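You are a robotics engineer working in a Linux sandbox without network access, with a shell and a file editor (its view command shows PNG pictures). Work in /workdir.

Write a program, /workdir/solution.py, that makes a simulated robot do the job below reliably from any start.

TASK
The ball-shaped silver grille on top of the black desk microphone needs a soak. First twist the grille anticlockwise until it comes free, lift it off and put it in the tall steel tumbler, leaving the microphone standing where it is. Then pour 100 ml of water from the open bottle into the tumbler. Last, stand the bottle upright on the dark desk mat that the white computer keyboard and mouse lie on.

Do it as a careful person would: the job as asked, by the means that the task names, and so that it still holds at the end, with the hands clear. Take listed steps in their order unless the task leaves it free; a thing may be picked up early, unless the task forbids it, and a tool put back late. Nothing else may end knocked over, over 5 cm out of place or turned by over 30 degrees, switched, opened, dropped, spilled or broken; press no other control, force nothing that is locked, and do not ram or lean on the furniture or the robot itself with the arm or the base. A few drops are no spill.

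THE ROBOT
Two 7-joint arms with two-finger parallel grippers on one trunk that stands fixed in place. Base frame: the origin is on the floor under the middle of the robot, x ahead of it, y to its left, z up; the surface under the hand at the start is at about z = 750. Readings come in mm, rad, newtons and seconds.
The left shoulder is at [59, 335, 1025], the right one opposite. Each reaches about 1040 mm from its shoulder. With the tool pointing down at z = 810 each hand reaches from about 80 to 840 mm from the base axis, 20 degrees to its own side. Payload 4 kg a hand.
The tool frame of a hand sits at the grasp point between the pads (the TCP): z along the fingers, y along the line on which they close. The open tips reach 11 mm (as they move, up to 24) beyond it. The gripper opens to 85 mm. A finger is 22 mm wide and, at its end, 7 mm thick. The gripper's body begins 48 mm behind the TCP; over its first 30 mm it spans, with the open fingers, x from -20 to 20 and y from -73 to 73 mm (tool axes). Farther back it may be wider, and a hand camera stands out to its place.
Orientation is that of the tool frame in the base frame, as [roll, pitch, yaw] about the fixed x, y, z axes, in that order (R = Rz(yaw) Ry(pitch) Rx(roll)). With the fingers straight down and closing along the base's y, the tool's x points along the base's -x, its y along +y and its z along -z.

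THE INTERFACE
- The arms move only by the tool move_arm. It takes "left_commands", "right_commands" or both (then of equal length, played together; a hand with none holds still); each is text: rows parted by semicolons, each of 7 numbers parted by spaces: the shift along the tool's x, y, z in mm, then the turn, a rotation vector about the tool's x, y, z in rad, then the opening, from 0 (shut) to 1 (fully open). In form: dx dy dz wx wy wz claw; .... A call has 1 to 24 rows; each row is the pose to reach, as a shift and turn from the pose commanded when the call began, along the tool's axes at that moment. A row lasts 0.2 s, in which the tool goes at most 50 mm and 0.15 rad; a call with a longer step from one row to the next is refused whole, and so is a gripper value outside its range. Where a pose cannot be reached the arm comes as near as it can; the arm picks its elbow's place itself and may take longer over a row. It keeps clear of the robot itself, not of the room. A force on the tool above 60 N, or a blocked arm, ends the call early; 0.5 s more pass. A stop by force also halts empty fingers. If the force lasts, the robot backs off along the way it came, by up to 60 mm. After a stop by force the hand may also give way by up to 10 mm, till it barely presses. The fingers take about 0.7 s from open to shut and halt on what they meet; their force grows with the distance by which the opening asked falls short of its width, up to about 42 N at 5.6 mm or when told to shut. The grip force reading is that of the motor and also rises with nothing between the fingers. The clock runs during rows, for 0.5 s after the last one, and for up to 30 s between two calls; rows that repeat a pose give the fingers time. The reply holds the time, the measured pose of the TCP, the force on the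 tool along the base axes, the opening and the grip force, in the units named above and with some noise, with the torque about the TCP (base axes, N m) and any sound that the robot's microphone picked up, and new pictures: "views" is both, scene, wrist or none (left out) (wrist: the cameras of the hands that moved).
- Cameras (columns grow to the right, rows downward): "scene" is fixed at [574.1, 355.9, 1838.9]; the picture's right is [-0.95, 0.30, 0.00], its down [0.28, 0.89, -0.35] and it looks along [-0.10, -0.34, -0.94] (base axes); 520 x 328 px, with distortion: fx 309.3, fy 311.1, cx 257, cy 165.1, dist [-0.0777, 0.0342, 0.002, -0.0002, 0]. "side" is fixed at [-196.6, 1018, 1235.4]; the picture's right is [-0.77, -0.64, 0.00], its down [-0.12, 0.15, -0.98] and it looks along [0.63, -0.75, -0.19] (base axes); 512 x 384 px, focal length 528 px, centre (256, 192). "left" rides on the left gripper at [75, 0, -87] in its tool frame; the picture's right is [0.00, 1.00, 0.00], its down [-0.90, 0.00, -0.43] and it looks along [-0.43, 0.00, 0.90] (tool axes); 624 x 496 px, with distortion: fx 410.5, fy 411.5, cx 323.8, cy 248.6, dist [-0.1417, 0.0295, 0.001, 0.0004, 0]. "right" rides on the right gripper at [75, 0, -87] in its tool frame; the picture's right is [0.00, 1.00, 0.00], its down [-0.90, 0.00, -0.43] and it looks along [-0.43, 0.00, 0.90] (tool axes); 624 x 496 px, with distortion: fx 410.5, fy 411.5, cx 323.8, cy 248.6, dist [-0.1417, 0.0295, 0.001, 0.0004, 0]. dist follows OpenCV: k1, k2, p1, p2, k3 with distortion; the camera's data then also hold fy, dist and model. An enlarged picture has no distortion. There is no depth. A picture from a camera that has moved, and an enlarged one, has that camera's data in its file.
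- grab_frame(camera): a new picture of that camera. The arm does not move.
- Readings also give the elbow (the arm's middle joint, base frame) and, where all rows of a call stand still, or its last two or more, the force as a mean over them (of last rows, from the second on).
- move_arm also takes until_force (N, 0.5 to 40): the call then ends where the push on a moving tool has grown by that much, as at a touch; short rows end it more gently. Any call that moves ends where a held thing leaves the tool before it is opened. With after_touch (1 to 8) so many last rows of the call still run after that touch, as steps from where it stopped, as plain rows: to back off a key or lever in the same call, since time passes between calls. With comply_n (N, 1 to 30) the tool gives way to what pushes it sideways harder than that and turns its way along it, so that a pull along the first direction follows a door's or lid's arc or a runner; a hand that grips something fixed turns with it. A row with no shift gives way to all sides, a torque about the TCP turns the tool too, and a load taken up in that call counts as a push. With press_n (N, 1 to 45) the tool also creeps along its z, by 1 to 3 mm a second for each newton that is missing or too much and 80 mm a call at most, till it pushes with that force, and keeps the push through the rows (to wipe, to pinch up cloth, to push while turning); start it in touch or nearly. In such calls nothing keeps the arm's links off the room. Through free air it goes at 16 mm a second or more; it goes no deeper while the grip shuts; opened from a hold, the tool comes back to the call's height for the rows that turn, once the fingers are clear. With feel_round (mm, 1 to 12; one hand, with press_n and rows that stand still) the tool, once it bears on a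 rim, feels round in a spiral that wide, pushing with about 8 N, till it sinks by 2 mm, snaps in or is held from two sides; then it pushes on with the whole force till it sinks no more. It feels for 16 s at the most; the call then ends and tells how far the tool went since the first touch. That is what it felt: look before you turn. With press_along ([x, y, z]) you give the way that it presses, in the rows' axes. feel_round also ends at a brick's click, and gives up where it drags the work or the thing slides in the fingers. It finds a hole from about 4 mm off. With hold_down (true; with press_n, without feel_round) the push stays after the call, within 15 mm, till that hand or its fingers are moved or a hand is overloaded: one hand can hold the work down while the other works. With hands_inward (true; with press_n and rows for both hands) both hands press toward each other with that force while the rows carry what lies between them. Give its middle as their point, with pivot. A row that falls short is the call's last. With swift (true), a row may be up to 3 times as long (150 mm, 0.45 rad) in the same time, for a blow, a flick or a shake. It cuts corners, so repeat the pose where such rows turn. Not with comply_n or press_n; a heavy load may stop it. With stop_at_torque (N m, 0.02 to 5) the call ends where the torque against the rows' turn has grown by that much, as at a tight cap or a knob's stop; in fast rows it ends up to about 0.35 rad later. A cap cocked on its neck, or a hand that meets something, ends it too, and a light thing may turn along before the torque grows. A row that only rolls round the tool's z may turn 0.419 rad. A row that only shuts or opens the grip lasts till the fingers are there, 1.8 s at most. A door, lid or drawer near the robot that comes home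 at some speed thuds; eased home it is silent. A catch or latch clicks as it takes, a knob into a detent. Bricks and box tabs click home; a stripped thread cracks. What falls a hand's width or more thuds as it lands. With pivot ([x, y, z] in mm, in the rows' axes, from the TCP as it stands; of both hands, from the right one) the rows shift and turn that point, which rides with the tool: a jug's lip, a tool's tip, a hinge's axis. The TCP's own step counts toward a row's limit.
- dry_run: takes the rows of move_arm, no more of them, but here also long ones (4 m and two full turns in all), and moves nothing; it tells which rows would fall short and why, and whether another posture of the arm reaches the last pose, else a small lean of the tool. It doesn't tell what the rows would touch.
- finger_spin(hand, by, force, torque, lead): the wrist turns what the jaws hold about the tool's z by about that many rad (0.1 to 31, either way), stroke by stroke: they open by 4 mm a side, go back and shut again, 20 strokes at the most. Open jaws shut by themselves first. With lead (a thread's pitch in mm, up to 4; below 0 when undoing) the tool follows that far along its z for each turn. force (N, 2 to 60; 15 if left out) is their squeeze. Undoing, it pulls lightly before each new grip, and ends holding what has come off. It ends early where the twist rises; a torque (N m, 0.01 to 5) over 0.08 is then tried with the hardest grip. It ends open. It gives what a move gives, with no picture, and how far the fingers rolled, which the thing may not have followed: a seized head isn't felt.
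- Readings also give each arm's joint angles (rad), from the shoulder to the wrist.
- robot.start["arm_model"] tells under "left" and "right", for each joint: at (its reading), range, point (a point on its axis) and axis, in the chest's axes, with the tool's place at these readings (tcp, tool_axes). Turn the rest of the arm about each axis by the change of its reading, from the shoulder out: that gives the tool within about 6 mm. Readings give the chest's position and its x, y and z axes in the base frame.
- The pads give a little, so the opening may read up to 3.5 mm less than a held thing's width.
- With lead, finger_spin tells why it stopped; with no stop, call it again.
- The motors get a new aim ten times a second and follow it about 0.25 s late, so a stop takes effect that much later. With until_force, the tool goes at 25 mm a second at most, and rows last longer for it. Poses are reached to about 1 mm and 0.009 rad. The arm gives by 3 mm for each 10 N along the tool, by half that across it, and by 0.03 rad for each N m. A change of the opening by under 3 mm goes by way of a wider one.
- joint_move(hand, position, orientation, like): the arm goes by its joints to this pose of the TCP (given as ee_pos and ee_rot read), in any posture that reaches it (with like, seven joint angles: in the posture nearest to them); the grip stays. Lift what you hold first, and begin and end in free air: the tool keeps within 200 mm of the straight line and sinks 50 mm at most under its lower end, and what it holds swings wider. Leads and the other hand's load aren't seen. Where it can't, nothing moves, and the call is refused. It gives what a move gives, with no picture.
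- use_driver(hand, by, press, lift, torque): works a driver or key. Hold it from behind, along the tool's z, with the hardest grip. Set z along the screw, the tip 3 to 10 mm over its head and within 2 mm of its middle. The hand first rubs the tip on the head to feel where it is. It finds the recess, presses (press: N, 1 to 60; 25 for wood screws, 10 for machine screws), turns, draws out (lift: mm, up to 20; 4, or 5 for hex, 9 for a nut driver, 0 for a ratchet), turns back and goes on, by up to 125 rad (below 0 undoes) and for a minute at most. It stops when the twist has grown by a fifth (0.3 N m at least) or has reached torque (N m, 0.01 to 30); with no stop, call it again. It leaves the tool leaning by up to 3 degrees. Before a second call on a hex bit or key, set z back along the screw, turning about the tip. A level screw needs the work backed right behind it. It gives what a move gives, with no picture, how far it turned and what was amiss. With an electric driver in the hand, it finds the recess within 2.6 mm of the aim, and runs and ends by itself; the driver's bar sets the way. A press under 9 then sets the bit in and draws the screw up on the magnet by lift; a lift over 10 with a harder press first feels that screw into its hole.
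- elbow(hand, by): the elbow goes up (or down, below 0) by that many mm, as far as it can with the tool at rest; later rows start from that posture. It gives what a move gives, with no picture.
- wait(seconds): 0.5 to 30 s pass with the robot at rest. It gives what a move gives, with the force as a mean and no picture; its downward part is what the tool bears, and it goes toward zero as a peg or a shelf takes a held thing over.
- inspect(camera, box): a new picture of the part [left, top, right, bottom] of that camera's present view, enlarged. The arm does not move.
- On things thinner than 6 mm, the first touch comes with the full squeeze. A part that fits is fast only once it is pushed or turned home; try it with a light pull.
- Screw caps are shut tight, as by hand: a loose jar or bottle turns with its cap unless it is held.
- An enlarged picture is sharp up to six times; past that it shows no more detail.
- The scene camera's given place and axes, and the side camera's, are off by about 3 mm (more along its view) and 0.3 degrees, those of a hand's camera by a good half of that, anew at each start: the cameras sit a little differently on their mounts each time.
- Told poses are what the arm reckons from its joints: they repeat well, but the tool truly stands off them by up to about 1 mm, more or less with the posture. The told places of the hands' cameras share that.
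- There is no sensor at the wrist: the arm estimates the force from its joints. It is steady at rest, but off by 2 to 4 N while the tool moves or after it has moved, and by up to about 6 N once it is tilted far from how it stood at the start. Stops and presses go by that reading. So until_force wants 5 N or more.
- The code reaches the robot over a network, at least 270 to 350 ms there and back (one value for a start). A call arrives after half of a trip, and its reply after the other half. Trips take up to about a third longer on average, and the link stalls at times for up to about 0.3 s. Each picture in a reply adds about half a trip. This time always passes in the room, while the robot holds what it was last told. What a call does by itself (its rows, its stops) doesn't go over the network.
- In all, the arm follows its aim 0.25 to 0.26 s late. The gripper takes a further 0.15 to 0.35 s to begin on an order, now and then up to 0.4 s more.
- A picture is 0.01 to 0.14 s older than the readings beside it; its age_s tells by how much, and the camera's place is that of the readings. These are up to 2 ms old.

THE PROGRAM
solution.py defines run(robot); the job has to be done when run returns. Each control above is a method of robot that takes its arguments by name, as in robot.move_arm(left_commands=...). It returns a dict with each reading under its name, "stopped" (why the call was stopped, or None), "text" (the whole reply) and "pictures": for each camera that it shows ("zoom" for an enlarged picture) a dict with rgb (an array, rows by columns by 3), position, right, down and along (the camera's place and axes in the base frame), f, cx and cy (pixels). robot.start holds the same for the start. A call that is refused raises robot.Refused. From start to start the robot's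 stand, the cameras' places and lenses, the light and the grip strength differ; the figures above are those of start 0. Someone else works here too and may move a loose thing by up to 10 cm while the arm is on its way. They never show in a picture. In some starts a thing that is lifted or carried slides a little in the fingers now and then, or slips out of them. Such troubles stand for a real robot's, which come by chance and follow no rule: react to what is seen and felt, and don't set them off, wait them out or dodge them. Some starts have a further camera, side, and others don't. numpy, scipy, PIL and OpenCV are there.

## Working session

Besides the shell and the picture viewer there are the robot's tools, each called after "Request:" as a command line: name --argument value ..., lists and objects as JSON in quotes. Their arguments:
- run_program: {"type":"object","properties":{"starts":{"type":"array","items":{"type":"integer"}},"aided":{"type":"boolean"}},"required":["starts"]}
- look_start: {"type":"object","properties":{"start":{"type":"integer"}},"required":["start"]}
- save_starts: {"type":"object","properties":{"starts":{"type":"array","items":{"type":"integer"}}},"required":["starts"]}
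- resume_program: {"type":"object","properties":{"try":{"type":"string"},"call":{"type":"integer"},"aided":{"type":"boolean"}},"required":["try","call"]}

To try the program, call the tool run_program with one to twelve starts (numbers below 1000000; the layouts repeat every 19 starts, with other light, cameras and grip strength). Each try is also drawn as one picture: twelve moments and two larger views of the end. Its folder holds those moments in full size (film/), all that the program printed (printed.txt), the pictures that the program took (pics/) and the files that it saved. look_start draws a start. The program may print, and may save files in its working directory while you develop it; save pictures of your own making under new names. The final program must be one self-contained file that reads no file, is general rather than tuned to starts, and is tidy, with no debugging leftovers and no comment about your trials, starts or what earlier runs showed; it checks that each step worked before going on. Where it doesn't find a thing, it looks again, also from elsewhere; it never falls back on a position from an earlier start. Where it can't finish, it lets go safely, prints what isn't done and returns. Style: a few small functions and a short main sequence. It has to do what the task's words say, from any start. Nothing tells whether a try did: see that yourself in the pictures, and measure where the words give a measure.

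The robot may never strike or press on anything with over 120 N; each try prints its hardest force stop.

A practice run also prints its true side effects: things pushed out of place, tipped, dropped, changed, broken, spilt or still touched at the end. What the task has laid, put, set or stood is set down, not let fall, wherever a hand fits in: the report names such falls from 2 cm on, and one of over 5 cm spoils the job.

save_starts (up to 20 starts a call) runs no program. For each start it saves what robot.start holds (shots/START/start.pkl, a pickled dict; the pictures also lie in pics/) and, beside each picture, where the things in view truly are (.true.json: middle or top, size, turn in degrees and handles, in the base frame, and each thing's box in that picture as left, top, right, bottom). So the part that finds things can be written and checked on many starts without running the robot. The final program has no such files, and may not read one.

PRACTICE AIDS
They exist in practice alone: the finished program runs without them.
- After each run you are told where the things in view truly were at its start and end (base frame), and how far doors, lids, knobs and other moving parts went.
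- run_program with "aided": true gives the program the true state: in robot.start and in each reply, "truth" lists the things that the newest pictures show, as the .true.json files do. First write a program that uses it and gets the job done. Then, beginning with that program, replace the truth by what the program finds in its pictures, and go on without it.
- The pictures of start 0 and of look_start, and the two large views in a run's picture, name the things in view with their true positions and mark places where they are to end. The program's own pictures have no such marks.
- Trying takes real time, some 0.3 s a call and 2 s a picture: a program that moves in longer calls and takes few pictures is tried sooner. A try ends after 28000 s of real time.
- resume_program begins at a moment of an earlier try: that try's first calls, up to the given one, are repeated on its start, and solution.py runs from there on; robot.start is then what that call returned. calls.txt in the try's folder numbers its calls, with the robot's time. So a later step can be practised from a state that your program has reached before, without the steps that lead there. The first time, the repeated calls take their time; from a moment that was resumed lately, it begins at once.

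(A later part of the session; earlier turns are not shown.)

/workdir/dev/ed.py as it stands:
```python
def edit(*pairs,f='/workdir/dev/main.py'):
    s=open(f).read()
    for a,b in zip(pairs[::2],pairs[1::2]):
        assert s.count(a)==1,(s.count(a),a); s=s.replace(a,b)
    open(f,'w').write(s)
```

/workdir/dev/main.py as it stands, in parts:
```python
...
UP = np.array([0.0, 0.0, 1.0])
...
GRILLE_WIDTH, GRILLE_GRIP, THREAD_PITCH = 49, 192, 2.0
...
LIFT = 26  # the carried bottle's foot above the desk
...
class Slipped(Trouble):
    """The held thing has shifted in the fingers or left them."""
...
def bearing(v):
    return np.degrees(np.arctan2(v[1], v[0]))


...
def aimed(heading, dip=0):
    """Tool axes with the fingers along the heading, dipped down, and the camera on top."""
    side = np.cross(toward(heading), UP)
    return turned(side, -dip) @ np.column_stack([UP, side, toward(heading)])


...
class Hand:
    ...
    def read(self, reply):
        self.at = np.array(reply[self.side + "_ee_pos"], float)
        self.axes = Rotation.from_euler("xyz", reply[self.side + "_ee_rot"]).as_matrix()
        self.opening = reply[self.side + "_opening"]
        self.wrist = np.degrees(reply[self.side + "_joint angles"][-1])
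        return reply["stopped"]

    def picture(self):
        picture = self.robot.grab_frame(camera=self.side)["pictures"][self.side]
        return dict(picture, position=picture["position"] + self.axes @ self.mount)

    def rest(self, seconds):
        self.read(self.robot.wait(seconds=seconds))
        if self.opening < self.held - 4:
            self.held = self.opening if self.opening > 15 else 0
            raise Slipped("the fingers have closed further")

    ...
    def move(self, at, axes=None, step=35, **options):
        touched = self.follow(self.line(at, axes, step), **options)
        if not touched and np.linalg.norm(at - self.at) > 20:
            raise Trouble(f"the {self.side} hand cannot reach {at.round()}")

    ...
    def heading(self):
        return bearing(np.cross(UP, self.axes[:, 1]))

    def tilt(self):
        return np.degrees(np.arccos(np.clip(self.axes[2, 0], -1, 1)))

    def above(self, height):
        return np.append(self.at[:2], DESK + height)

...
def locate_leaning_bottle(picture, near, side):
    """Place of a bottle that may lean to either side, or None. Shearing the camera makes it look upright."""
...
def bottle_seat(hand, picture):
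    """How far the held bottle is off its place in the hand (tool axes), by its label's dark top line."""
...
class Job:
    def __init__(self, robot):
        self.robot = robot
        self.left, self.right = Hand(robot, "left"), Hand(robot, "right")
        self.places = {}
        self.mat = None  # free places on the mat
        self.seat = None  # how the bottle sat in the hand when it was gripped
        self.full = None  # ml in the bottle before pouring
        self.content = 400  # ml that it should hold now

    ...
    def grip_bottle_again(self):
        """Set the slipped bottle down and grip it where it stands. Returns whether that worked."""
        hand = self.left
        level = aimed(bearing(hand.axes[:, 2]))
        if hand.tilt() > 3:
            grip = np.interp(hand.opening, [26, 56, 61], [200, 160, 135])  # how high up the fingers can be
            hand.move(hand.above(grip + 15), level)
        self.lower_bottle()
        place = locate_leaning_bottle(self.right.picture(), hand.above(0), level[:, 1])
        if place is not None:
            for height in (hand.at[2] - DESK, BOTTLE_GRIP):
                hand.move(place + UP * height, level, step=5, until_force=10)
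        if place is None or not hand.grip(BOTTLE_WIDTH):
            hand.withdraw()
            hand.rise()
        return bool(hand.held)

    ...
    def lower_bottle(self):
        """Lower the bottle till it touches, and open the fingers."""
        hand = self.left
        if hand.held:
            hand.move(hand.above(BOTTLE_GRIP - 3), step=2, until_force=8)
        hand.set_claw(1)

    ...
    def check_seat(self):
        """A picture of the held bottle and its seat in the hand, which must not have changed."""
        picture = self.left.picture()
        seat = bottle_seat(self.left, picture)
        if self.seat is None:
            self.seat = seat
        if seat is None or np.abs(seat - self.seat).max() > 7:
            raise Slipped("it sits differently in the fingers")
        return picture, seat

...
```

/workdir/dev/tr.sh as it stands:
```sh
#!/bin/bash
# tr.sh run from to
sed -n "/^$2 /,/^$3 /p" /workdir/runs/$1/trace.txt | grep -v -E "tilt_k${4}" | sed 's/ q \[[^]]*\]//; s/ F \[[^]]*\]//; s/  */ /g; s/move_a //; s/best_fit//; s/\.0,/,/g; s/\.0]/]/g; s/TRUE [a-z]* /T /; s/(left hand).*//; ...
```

Request:
run_program --starts '[0,2,3,4,6]' --aided true

```text
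start 0: the program ran to its end; ended at 282 s after 132 calls; force stops 0; side effects: none; picture: runs/019_start0/film.png
truly, at the start (base frame, mm): desk microphone middle [470.0, -180.0, 840.0], turned -90.0 degrees; water bottle middle [470.0, 200.0, 856.0], turned -90.0 degrees; steel tumbler middle [500.0, 50.0, 830.0], turned -90.0 degrees; desk mat middle [766.0, 305.0, 751.0], turned -91.0 degrees; microphone grille middle [470.0, -180.0, 939.0], turned -90.0 degrees; lid middle [400.0, 300.0, 756.0], turned -90.0 degrees; microphone plug middle [350.0, -100.0, 759.0], turned 0.0 degrees; microphone lead middle [473.0, -241.0, 768.0]
truly, at the end (base frame, mm): desk microphone middle [470.0, -180.0, 840.0], turned -90.0 degrees; water bottle middle [701.0, 136.0, 859.0], turned -36.0 degrees; steel tumbler middle [500.0, 51.0, 830.0], turned -90.0 degrees; desk mat middle [766.0, 305.0, 751.0], turned -91.0 degrees; microphone plug middle [350.0, -100.0, 759.0], turned 0.0 degrees; microphone grille middle [502.0, 56.0, 775.0], turned 163.0 degrees; microphone lead middle [473.0, -240.0, 768.0]; arrow down key middle [809.0, 220.0, 759.0], slid to -0.0 (shut 0.0, open 2.0); arrow right key middle [808.0, 201.0, 759.0], slid to -0.0 (shut 0.0, open 2.0); arrow left key middle [809.0, 239.0, 759.0], slid to -0.0 (shut 0.0, open 2.0); number pad zero key middle [808.0, 170.0, 759.0], slid to -0.0 (shut 0.0, open 2.0); right ctrl key middle [809.0, 266.0, 759.0], slid to -0.0 (shut 0.0, open 2.0); number pad point key middle [808.0, 142.0, 759.0], slid to -0.0 (shut 0.0, open 2.0); arrow up key middle [827.0, 220.0, 760.0], slid to -0.0 (shut 0.0, open 2.0); menu key middle [809.0, 293.0, 759.0], slid to -0.0 (shut 0.0, open 2.0); number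 pad one key middle [827.0, 179.0, 760.0], slid to -0.0 (shut 0.0, open 2.0)
truly, parts that move: number pad comma key slides from 0 (shut) to 2 (open) mm: -0 at the start, -0 to -0 on the way, -0 at the end; number pad point key slides from 0 (shut) to 2 (open) mm: -0 at the start, -0 to -0 on the way, -0 at the end; number pad ok key slides from 0 (shut) to 2 (open) mm: -0 at the start, -0 to -0 on the way, -0 at the end; number pad zero key slides from 0 (shut) to 2 (open) mm: -0 at the start, -0 to -0 on the way, -0 at the end; number pad three key slides from 0 (shut) to 2 (open) mm: -0 at the start, -0 to -0 on the way, -0 at the end; arrow right key slides from 0 (shut) to 2 (open) mm: -0 at the start, -0 to -0 on the way, -0 at the end; number pad two key slides from 0 (shut) to 2 (open) mm: -0 at the start, -0 to -0 on the way, -0 at the end; menu key slides from 0 (shut) to 2 (open) mm: -0 at the start, -0 to -0 on the way, -0 at the end
FAULT carry 10
The bottle slipped: its foot touches something
The bottle slipped: it sits differently in the fingers
The bottle slipped: it sits differently in the fingers
Poured 102 ml.
Done.
calls 132 pics 46 real 540

start 2: the program ran to its end; ended at 247 s after 107 calls; force stops 0; side effects: none; picture: runs/019_start2/film.png
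truly, at the start (base frame, mm): desk microphone middle [520.0, -230.0, 840.0], turned -90.0 degrees; water bottle middle [520.0, 150.0, 856.0], turned -90.0 degrees; steel tumbler middle [550.0, 0.0, 830.0], turned -90.0 degrees; desk mat middle [816.0, 255.0, 751.0], turned -91.0 degrees; microphone grille middle [520.0, -230.0, 939.0], turned -90.0 degrees; microphone plug middle [400.0, -150.0, 759.0], turned 0.0 degrees; microphone lead middle [523.0, -291.0, 768.0]; lid middle [450.0, 250.0, 756.0], turned -90.0 degrees
truly, at the end (base frame, mm): desk microphone middle [520.0, -230.0, 840.0], turned -90.0 degrees; water bottle middle [748.0, 91.0, 859.0], turned -52.0 degrees; steel tumbler middle [550.0, 0.0, 830.0], turned -90.0 degrees; desk mat middle [816.0, 255.0, 751.0], turned -91.0 degrees; microphone plug middle [400.0, -150.0, 759.0], turned 0.0 degrees; microphone grille middle [553.0, 0.0, 775.0], turned 174.0 degrees; microphone lead middle [523.0, -291.0, 768.0]; arrow right key middle [858.0, 151.0, 759.0], slid to -0.0 (shut 0.0, open 2.0); arrow down key middle [859.0, 170.0, 759.0], slid to -0.0 (shut 0.0, open 2.0); arrow left key middle [859.0, 189.0, 759.0], slid to -0.0 (shut 0.0, open 2.0); number pad zero key middle [858.0, 120.0, 759.0], slid to -0.0 (shut 0.0, open 2.0); right ctrl key middle [859.0, 216.0, 759.0], slid to -0.0 (shut 0.0, open 2.0); number pad point key middle [858.0, 92.0, 759.0], slid to -0.0 (shut 0.0, open 2.0); number pad comma key middle [858.0, 73.0, 759.0], slid to -0.0 (shut 0.0, open 2.0); arrow up key middle [877.0, 170.0, 760.0], slid to -0.0 (shut 0.0, open 2.0); number pad one key middle [877.0, 129.0, 760.0], slid to -0.0 (shut 0.0, open 2.0)
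truly, parts that move: number pad zero key slides from 0 (shut) to 2 (open) mm: -0 at the start, -0 to -0 on the way, -0 at the end; mouse button slides from 0 (shut) to 1 (open) mm: -0 at the start, -0 to -0 on the way, -0 at the end; right ctrl key slides from 0 (shut) to 2 (open) mm: -0 at the start, -0 to -0 on the way, -0 at the end; menu key slides from 0 (shut) to 2 (open) mm: -0 at the start, -0 to -0 on the way, -0 at the end; right shift key slides from 0 (shut) to 2 (open) mm: -0 at the start, -0 to -0 on the way, -0 at the end; enter key slides from 0 (shut) to 2 (open) mm: -0 at the start, -0 to -0 on the way, -0 at the end; right alt key slides from 0 (shut) to 2 (open) mm: -0 at the start, -0 to -0 on the way, -0 at the end; arrow left key slides from 0 (shut) to 2 (open) mm: -0 at the start, -0 to -0 on the way, -0 at the end
FAULT mat 3
Poured 102 ml.
The bottle slipped: its foot touches something
Done.
calls 107 pics 37 real 491

start 3: the program ran to its end; ended at 247 s after 106 calls; force stops 0; side effects: none; picture: runs/019_start3/film.png
truly, at the start (base frame, mm): desk microphone middle [470.0, -180.0, 840.0], turned -90.0 degrees; water bottle middle [470.0, 200.0, 856.0], turned -90.0 degrees; steel tumbler middle [500.0, 50.0, 830.0], turned -90.0 degrees; desk mat middle [766.0, 305.0, 751.0], turned -91.0 degrees; microphone grille middle [470.0, -180.0, 939.0], turned -90.0 degrees; lid middle [400.0, 300.0, 756.0], turned -90.0 degrees; microphone plug middle [350.0, -100.0, 759.0], turned 0.0 degrees; microphone lead middle [473.0, -241.0, 768.0]
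truly, at the end (base frame, mm): desk microphone middle [471.0, -178.0, 840.0], turned -90.0 degrees; water bottle middle [700.0, 139.0, 859.0], turned -41.0 degrees; steel tumbler middle [500.0, 49.0, 830.0], turned -90.0 degrees; desk mat middle [766.0, 305.0, 751.0], turned -91.0 degrees; microphone grille middle [496.0, 52.0, 777.0], turned -134.0 degrees; microphone plug middle [350.0, -100.0, 759.0], turned 0.0 degrees; microphone lead middle [473.0, -240.0, 768.0]; arrow down key middle [809.0, 220.0, 759.0], slid to -0.0 (shut 0.0, open 2.0); arrow right key middle [808.0, 201.0, 759.0], slid to -0.0 (shut 0.0, open 2.0); arrow left key middle [809.0, 239.0, 759.0], slid to -0.0 (shut 0.0, open 2.0); number pad zero key middle [808.0, 170.0, 759.0], slid to -0.0 (shut 0.0, open 2.0); right ctrl key middle [809.0, 266.0, 759.0], slid to -0.0 (shut 0.0, open 2.0); number pad point key middle [808.0, 142.0, 759.0], slid to -0.0 (shut 0.0, open 2.0); menu key middle [809.0, 293.0, 759.0], slid to -0.0 (shut 0.0, open 2.0); arrow up key middle [827.0, 220.0, 760.0], slid to -0.0 (shut 0.0, open 2.0); number pad one key middle [827.0, 179.0, 760.0], slid to -0.0 (shut 0.0, open 2.0)
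truly, parts that move: number pad comma key slides from 0 (shut) to 2 (open) mm: -0 at the start, -0 to -0 on the way, -0 at the end; number pad point key slides from 0 (shut) to 2 (open) mm: -0 at the start, -0 to -0 on the way, -0 at the end; number pad ok key slides from 0 (shut) to 2 (open) mm: -0 at the start, -0 to -0 on the way, -0 at the end; number pad zero key slides from 0 (shut) to 2 (open) mm: -0 at the start, -0 to -0 on the way, -0 at the end; number pad three key slides from 0 (shut) to 2 (open) mm: -0 at the start, -0 to -0 on the way, -0 at the end; arrow right key slides from 0 (shut) to 2 (open) mm: -0 at the start, -0 to -0 on the way, -0 at the end; number pad two key slides from 0 (shut) to 2 (open) mm: -0 at the start, -0 to -0 on the way, -0 at the end; menu key slides from 0 (shut) to 2 (open) mm: -0 at the start, -0 to -0 on the way, -0 at the end
FAULT mat 10
Poured 104 ml.
The bottle slipped: its foot touches something
Done.
calls 106 pics 37 real 465

start 4: the program ran to its end; ended at 260 s after 117 calls; force stops 0; side effects: none; picture: runs/019_start4/film.png
truly, at the start (base frame, mm): desk microphone middle [520.0, -280.0, 840.0], turned -90.0 degrees; water bottle middle [520.0, 100.0, 856.0], turned -90.0 degrees; steel tumbler middle [550.0, -50.0, 830.0], turned -90.0 degrees; desk mat middle [816.0, 205.0, 751.0], turned -91.0 degrees; microphone grille middle [520.0, -280.0, 939.0], turned -90.0 degrees; microphone plug middle [400.0, -200.0, 759.0], turned 0.0 degrees; lid middle [450.0, 200.0, 756.0], turned -90.0 degrees; microphone lead middle [523.0, -341.0, 768.0]
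truly, at the end (base frame, mm): desk microphone middle [519.0, -281.0, 840.0], turned -90.0 degrees; water bottle middle [751.0, 33.0, 859.0], turned -47.0 degrees; steel tumbler middle [550.0, -50.0, 830.0], turned -90.0 degrees; desk mat middle [816.0, 205.0, 751.0], turned -91.0 degrees; microphone plug middle [400.0, -200.0, 759.0], turned 0.0 degrees; microphone grille middle [550.0, -51.0, 777.0], turned 179.0 degrees; microphone lead middle [522.0, -341.0, 768.0]; arrow right key middle [858.0, 101.0, 759.0], slid to -0.0 (shut 0.0, open 2.0); number pad zero key middle [858.0, 70.0, 759.0], slid to -0.0 (shut 0.0, open 2.0); arrow down key middle [859.0, 120.0, 759.0], slid to -0.0 (shut 0.0, open 2.0); arrow left key middle [859.0, 139.0, 759.0], slid to -0.0 (shut 0.0, open 2.0); number pad point key middle [858.0, 42.0, 759.0], slid to -0.0 (shut 0.0, open 2.0); number pad comma key middle [858.0, 23.0, 759.0], slid to -0.0 (shut 0.0, open 2.0); right ctrl key middle [859.0, 166.0, 759.0], slid to -0.0 (shut 0.0, open 2.0); number pad one key middle [877.0, 79.0, 760.0], slid to -0.0 (shut 0.0, open 2.0); arrow up key middle [877.0, 120.0, 760.0], slid to -0.0 (shut 0.0, open 2.0)
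truly, parts that move: number pad comma key slides from 0 (shut) to 2 (open) mm: -0 at the start, -0 to -0 on the way, -0 at the end; number pad point key slides from 0 (shut) to 2 (open) mm: -0 at the start, -0 to -0 on the way, -0 at the end; number pad ok key slides from 0 (shut) to 2 (open) mm: -0 at the start, -0 to -0 on the way, -0 at the end; number pad zero key slides from 0 (shut) to 2 (open) mm: -0 at the start, -0 to -0 on the way, -0 at the end; number pad three key slides from 0 (shut) to 2 (open) mm: -0 at the start, -0 to -0 on the way, -0 at the end; arrow right key slides from 0 (shut) to 2 (open) mm: -0 at the start, -0 to -0 on the way, -0 at the end; number pad two key slides from 0 (shut) to 2 (open) mm: -0 at the start, -0 to -0 on the way, -0 at the end; menu key slides from 0 (shut) to 2 (open) mm: -0 at the start, -0 to -0 on the way, -0 at the end
FAULT up 1
The bottle slipped: it sits differently in the fingers
Poured 101 ml.
Done.
calls 117 pics 41 real 505

start 6: the program ran to its end; ended at 279 s after 122 calls; force stops 0; side effects: none; picture: runs/019_start6/film.png
truly, at the start (base frame, mm): desk microphone middle [470.0, -180.0, 840.0], turned -90.0 degrees; water bottle middle [470.0, 200.0, 856.0], turned -90.0 degrees; steel tumbler middle [500.0, 50.0, 830.0], turned -90.0 degrees; desk mat middle [766.0, 305.0, 751.0], turned -91.0 degrees; microphone grille middle [470.0, -180.0, 939.0], turned -90.0 degrees; microphone plug middle [350.0, -100.0, 759.0], turned 0.0 degrees; microphone lead middle [473.0, -241.0, 768.0]
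truly, at the end (base frame, mm): desk microphone middle [469.0, -181.0, 840.0], turned -90.0 degrees; water bottle middle [698.0, 140.0, 859.0], turned -48.0 degrees; steel tumbler middle [500.0, 50.0, 830.0], turned -90.0 degrees; desk mat middle [766.0, 305.0, 751.0], turned -91.0 degrees; microphone plug middle [350.0, -100.0, 759.0], turned 0.0 degrees; microphone grille middle [504.0, 56.0, 775.0], turned -173.0 degrees; microphone lead middle [472.0, -241.0, 768.0]; arrow down key middle [809.0, 220.0, 759.0], slid to -0.0 (shut 0.0, open 2.0); arrow right key middle [808.0, 201.0, 759.0], slid to -0.0 (shut 0.0, open 2.0); arrow left key middle [809.0, 239.0, 759.0], slid to -0.0 (shut 0.0, open 2.0); number pad zero key middle [808.0, 170.0, 759.0], slid to -0.0 (shut 0.0, open 2.0); right ctrl key middle [809.0, 266.0, 759.0], slid to -0.0 (shut 0.0, open 2.0); number pad point key middle [808.0, 142.0, 759.0], slid to -0.0 (shut 0.0, open 2.0); menu key middle [809.0, 293.0, 759.0], slid to -0.0 (shut 0.0, open 2.0); arrow up key middle [827.0, 220.0, 760.0], slid to -0.0 (shut 0.0, open 2.0); number pad one key middle [827.0, 179.0, 760.0], slid to -0.0 (shut 0.0, open 2.0)
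truly, parts that move: number pad comma key slides from 0 (shut) to 2 (open) mm: -0 at the start, -0 to -0 on the way, -0 at the end; number pad point key slides from 0 (shut) to 2 (open) mm: -0 at the start, -0 to -0 on the way, -0 at the end; number pad ok key slides from 0 (shut) to 2 (open) mm: -0 at the start, -0 to -0 on the way, -0 at the end; number pad zero key slides from 0 (shut) to 2 (open) mm: -0 at the start, -0 to -0 on the way, -0 at the end; number pad three key slides from 0 (shut) to 2 (open) mm: -0 at the start, -0 to -0 on the way, -0 at the end; arrow right key slides from 0 (shut) to 2 (open) mm: -0 at the start, -0 to -0 on the way, -0 at the end; number pad two key slides from 0 (shut) to 2 (open) mm: -0 at the start, -0 to -0 on the way, -0 at the end; menu key slides from 0 (shut) to 2 (open) mm: -0 at the start, -0 to -0 on the way, -0 at the end
FAULT back 1
The bottle slipped: the fingers have closed further
The bottle slipped: the fingers have closed further
Poured 98 ml.
Done.
calls 122 pics 42 real 575
```

```bash
cd /workdir; cp dev/main.py solution.py; for s in 0 4 6; do echo == $s; n=$(grep -A1 loosened runs/019_start$s/trace.txt | tail -1 | cut -d' ' -f1); dev/tr.sh 019_start$s $n $((n+(s==0?34:14))) '|grille|tumbler|microphone|best_fit' | sed 's/bottle//g; s/stopped in row/stop/' | grep -v 'wait.*[0-9] $'; done
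```

```text
== 0

55 147 l [578.3 161.5 882.6] t1.02 o 58.0 42.4 stop 12  T  [578, 161, 858] 3
57 150 l [578.2 161.1 882.6] t0.68 o 58.0 41.3 stop 4 
59 152 l [579.9 162.5 882.9] t0.10 o 85.1 0.1  T  [572, 166, 857] 160 pic right
61 155 l [569.9 164.3 882.5] t0.33 o 85.1 0.2 
62 157 l [570. 163.4 854.9] t0.01 o 85.1 0.1 
63 159 l [570.4 163.9 855. ] t0.01 o 58.0 41.4  T  [571, 165, 857] 164 pic left _seat [-4.3 -1. 1.9]
65 162 l [569.9 163.8 880.4] t0.27 o 57.6 41.6  T  [570, 162, 862] 166 pic left _seat None
67 165 l [569.7 163.9 875.2] t0.22 o 57.6 41.8 stop 7  T  [570, 162, 857] 0
69 168 l [570.6 163.5 875. ] t0.22 o 85.1 0.0  T  [570, 162, 856] 070 pic right
71 170 l [567.5 159.3 875. ] t0.01 o 85.1 0.0 
72 172 l [567.9 159.9 854.7] t0.10 o 85.1 0.1 
73 174 l [567.7 160.2 855.1] t0.22 o 57.6 41.2  T  [568, 162, 857] 074 pic left _seat [-3.7 -1. 1.4]
75 177 l [567.1 160.9 881.4] t0.10 o 57.6 41.0  T  [568, 162, 883] 076 pic left _seat [-3.6 -1. 1.7]77 pic right
78 185 l [620. 43.2 880.8] t0.10 o 57.6 41.2  T  [621, 44, 882] 1
79 186 wait l [620.1 43.4 880.7] t0.10 o 57.6 41.4  T  [621, 45, 882] 180 pic left _seat [-3.6 -1. 1.8] water_level 139.8 exp 137.181 pic right
82 190 l [620. 43.4 899.5] t39.81 o 57.6 41.5  T  [620, 45, 901] 40
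83 192 l [612. 44.4 905.3] t69.89 o 57.6 41.5  T  [612, 46, 906] 7084 pic left T  [612, 46, 907] 71 _seat [-4.8 -1. 2.2]85 pic right T  [612, 46, 906] 71
86 197 l [615.5 44.1 923.9] t79.97 o 57.6 41.5  T  [615, 45, 925] 80
87 198 l [615.8 44.1 925.3] t81.00 o 57.6 41.2  T  [615, 46, 926] 81
88 204 wait l [615.6 44. 925.2] t81.00 o 57.6 41.4  T  [615, 45, 926] 81
89 207 l [620.4 43.5 900.1] t39.58 o 57.6 41.5 
== 4

59 152 l [666.9 -32.3 899.6] t39.98 o 58.8 41.8  T  [688, -30, 868] 27
60 154 l [659.2 -34.4 905.8] t69.72 o 58.8 42.6  T  [694, -29, 888] 5761 pic left T  [694, -29, 889] 57 _seat None
62 158 l [659.5 -34.2 911.6] t0.62 o 58.8 42.1  T  [656, -35, 873] 12
63 161 l [659.8 -34.4 900.3] t0.62 o 58.8 42.7 stop 8  T  [656, -35, 862] 12
65 164 l [659.8 -34.4 900.6] t0.62 o 85.2 0.3  T  [646, -32, 861] 766 pic right
67 167 l [638.9 -27.7 900. ] t0.01 o 85.2 0.4  T  [629, -34, 859] 2
68 170 l [638. -28.2 854.3] t0.33 o 85.2 0.2  T  [628, -34, 859] 2
69 172 l [637.7 -27.9 855.9] t0.39 o 61.2 41.5  T  [640, -36, 861] 470 pic left _seat [ 5.6 -3. 10.9]
71 175 l [638.5 -28.1 880.8] t0.33 o 59.3 40.9  T  [640, -36, 884] 272 pic left _seat [ 2.8 -1. 11.1]73 pic right
== 6

68 178 l [623.2 43.5 907.6] t19.01 o 54.7 31.7 stop 6  T  [634, 41, 861] 8
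70 182 l [624.6 45.1 922.8] t0.62 o 49.6 28.0  T  [625, 42, 868] 0
71 183 wait l [624.7 45.1 923. ] t0.62 o 49.6 27.7  T  [625, 42, 869] 0
72 185 l [625.2 44.6 914.2] t0.62 o 49.6 27.2 stop 6  T  [626, 42, 860] 0
74 188 l [625.2 44.7 914.2] t0.62 o 85.2 0.1  T  [626, 42, 859] 075 pic right
76 191 l [625.2 43.6 913.8] t0.01 o 85.2 0.0 
77 194 l [625.9 43.3 855.2] t0.10 o 85.2 0.0 
78 196 l [625.8 43.6 855.1] t0.45 o 60.4 32.6  T  [626, 42, 860] 079 pic left _seat [2.3 0. 1. ]
80 198 l [625.8 43.2 880.9] t0.33 o 60.4 33.2  T  [626, 42, 886] 081 pic left T  [626, 42, 885] 0 _seat [2.4 0. 0.9]82 pic right
```

```bash
cd /workdir/dev; cat > /tmp/e.py <<'E'
import sys,re; sys.path.insert(0,'/workdir/dev')
from ed import edit
s=open('/workdir/dev/main.py').read()
edit('''        level = aimed(bearing(hand.axes[:, 2]))
        if hand.tilt() > 3:
            grip = np.interp(hand.opening, [26, 56, 61], [200, 160, 135])  # how high up the fingers can be
            hand.move(hand.above(grip + 15), level)
        self.lower_bottle()
        place = locate_leaning_bottle(self.right.picture(), hand.above(0), level[:, 1])
''','''        self.lower_bottle()
        place = locate_leaning_bottle(self.right.picture(), hand.above(0), hand.axes[:, 1])
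''',
'''UP * height, level, step=5''','''UP * height, aimed(hand.heading()), step=5''',
'''        """Lower the bottle till it touches, and open the fingers."""
        hand = self.left
''','''        """Bring the bottle upright, lower it till it touches, and open the fingers."""
        hand = self.left
        if hand.tilt() > 3:
            grip = np.interp(hand.opening, [26, 56, 61], [200, 160, 135])  # how high up the fingers can be
            hand.move(hand.above(grip + 15), aimed(bearing(hand.axes[:, 2])))
''',
'''                if hand.held:
                    hand.move(hand.above(25), step=5, until_force=8)
''','''                if hand.held and hand is self.right:
                    hand.move(hand.above(GRILLE_WIDTH / 2), step=5, until_force=8)
                elif hand.held and self.seat is not None:
                    self.lower_bottle()
''',
'''        self.seat = None
        self.check_seat()
        hand.move(hand.at + UP * LIFT''','''        self.seat = bottle_seat(hand, hand.picture())
        if self.seat is None:
            raise Slipped("it does not sit in the fingers")
        hand.move(hand.at + UP * LIFT''',
'''        if self.seat is None:
            self.seat = seat
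''','',
'''    def rest(self, seconds):
''','''    def rest(self, seconds):
        """Wait, and see whether the fingers still hold the same width."""
''')
E
python /tmp/e.py; python -m pyflakes main.py 2>&1 | head; awk 'length>120' main.py; grep -n '#' main.py | cut -c1-150; sed -n '/def grip_bottle_again/,/def pour_rest/p' main.py; cp main.py ../solution.py; cd ..; python -c "import solution"; wc -l solution.py
```

```text
python3.13: No module named pyflakes
16:WORK_AREA = np.array([540.0, 0.0, DESK]), (260, 480)  # middle and half sizes
19:CLEAR = 350  # at this height a hand passes over all that stands on the desk
21:# Outlines: (kind, height, radius), for sides also the upper height and radius.
34:LEAST_FIND, LEAST_CONFIRM = 0.47, 0.36  # outline scores that count as seeing a thing
41:LIFT = 26  # the carried bottle's foot above the desk
43:DRIBBLE = 6  # ml that run out when a tilt is merely repeated
54:# ---------------------------------------------------------------- geometry
91:    if axes[2, 2] > -0.5:  # a level hand: the wrist bends upward
113:# ---------------------------------------------------------------- hands
120:        self.held = 0  # width of the held thing
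121:        self.mount = np.zeros(3)  # correction to the camera's place, in tool axes
212:# ---------------------------------------------------------------- seeing
376:# ---------------------------------------------------------------- pouring
401:# ---------------------------------------------------------------- the job
408:        self.mat = None  # free places on the mat
409:        self.seat = None  # how the bottle sat in the hand when it was gripped
410:        self.full = None  # ml in the bottle before pouring
411:        self.content = 400  # ml that it should hold now
478:        for angle in (-180, 180):  # opposite views cancel the error of the camera's mount
605:            grip = np.interp(hand.opening, [26, 56, 61], [200, 160, 135])  # how high up the fingers can be
    def grip_bottle_again(self):
        """Set the slipped bottle down and grip it where it stands. Returns whether that worked."""
        hand = self.left
        self.lower_bottle()
        place = locate_leaning_bottle(self.right.picture(), hand.above(0), hand.axes[:, 1])
        if place is not None:
            for height in (hand.at[2] - DESK, BOTTLE_GRIP):
                hand.move(place + UP * height, aimed(hand.heading()), step=5, until_force=10)
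        if place is None or not hand.grip(BOTTLE_WIDTH):
            hand.withdraw()
            hand.rise()
        return bool(hand.held)

    def take_bottle(self, again):
        hand = self.left
        if not (again and self.grip_bottle_again()):
            self.find(hand, "bottle")
            self.take_from_side("bottle", BOTTLE_GRIP, BOTTLE_WIDTH, easy_heading)
        self.seat = bottle_seat(hand, hand.picture())
        if self.seat is None:
            raise Slipped("it does not sit in the fingers")
        hand.move(hand.at + UP * LIFT, step=9)
        self.check_seat()

    def skim(self, poses):
        """Move the bottle low over the desk, feeling for its foot to catch."""
        if self.left.follow(poses, until_force=10):
            raise Slipped("its foot touches something")

    def carry_bottle(self, goal, heading):
        """Carry the bottle low and upright, round the tumbler on the hand's side."""
        hand, tumbler = self.left, self.places["tumbler"]
        ends = [[(bearing(at - tumbler) - h) % 360 + h, apart(at, tumbler), h]
                for at, h in ((hand.at, hand.heading()), (goal, heading))]
        count = int(np.clip(apart(hand.at, goal) / 8, 3, 24))
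        eased = (1 - np.cos(np.pi * np.arange(1, count + 1) / count)) / 2
        self.skim([(tumbler + toward(angle) * far + UP * (BOTTLE_GRIP + LIFT), aimed(h))
                   for angle, far, h in np.outer(1 - eased, ends[0]) + np.outer(eased, ends[1])])

    def lower_bottle(self):
        """Bring the bottle upright, lower it till it touches, and open the fingers."""
        hand = self.left
        if hand.tilt() > 3:
            grip = np.interp(hand.opening, [26, 56, 61], [200, 160, 135])  # how high up the fingers can be
            hand.move(hand.above(grip + 15), aimed(bearing(hand.axes[:, 2])))
        if hand.held:
            hand.move(hand.above(BOTTLE_GRIP - 3), step=2, until_force=8)
        hand.set_claw(1)

    def watch_tumbler(self):
        self.right.move(self.places["tumbler"] - 150 * toward(65) + UP * CLEAR, aimed(65, 35))

    def check_seat(self):
        """A picture of the held bottle and its seat in the hand, which must not have changed."""
        picture = self.left.picture()
        seat = bottle_seat(self.left, picture)
        if seat is None or np.abs(seat - self.seat).max() > 7:
            raise Slipped("it sits differently in the fingers")
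        return picture, seat

    def gauge(self):
        """Measure the ml in the upright, held bottle."""
        self.left.rest(1.0)
        level = water_level(self.left, *self.check_seat(), FLOOR + self.content / ML_PER_MM)
        self.content = (level - FLOOR) * ML_PER_MM
        self.full = self.full or self.content

    def tip_bottle(self, ml, extra):
        """Tilt the bottle so far that about this much runs out, and right it. Returns the tilt, if it poured."""
        hand, tumbler = self.left, self.places["tumbler"]
        hand.follow([pour_pose(tumbler, t) for t in range(5, 41, 5)])
        hand.follow([pour_pose(tumbler, t) for t in range(45, 71, 5)])
        self.check_seat()
        tilt = None
        if self.confirm(self.right, "tumbler", "covered tumbler"):
            self.content -= ml
            tilt = tilt_keeping(self.content) + extra
            hand.follow([pour_pose(tumbler, t) for t in np.linspace(70, tilt - 1, 14)])
            for _ in range(4):
                if hand.tilt() < tilt - 0.1:
                    hand.move(*pour_pose(tumbler, tilt - 0.1))
            hand.rest(5.0)
            tilt = hand.tilt()
        back = [pour_pose(tumbler, t) for t in hand.tilt() * (1 - np.linspace(0, 1, 21)[1:] ** 1.3)]
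        hand.follow(back[:12])
        self.skim(back[12:])
        return tilt

    def pour_rest(self):
731 solution.py
```

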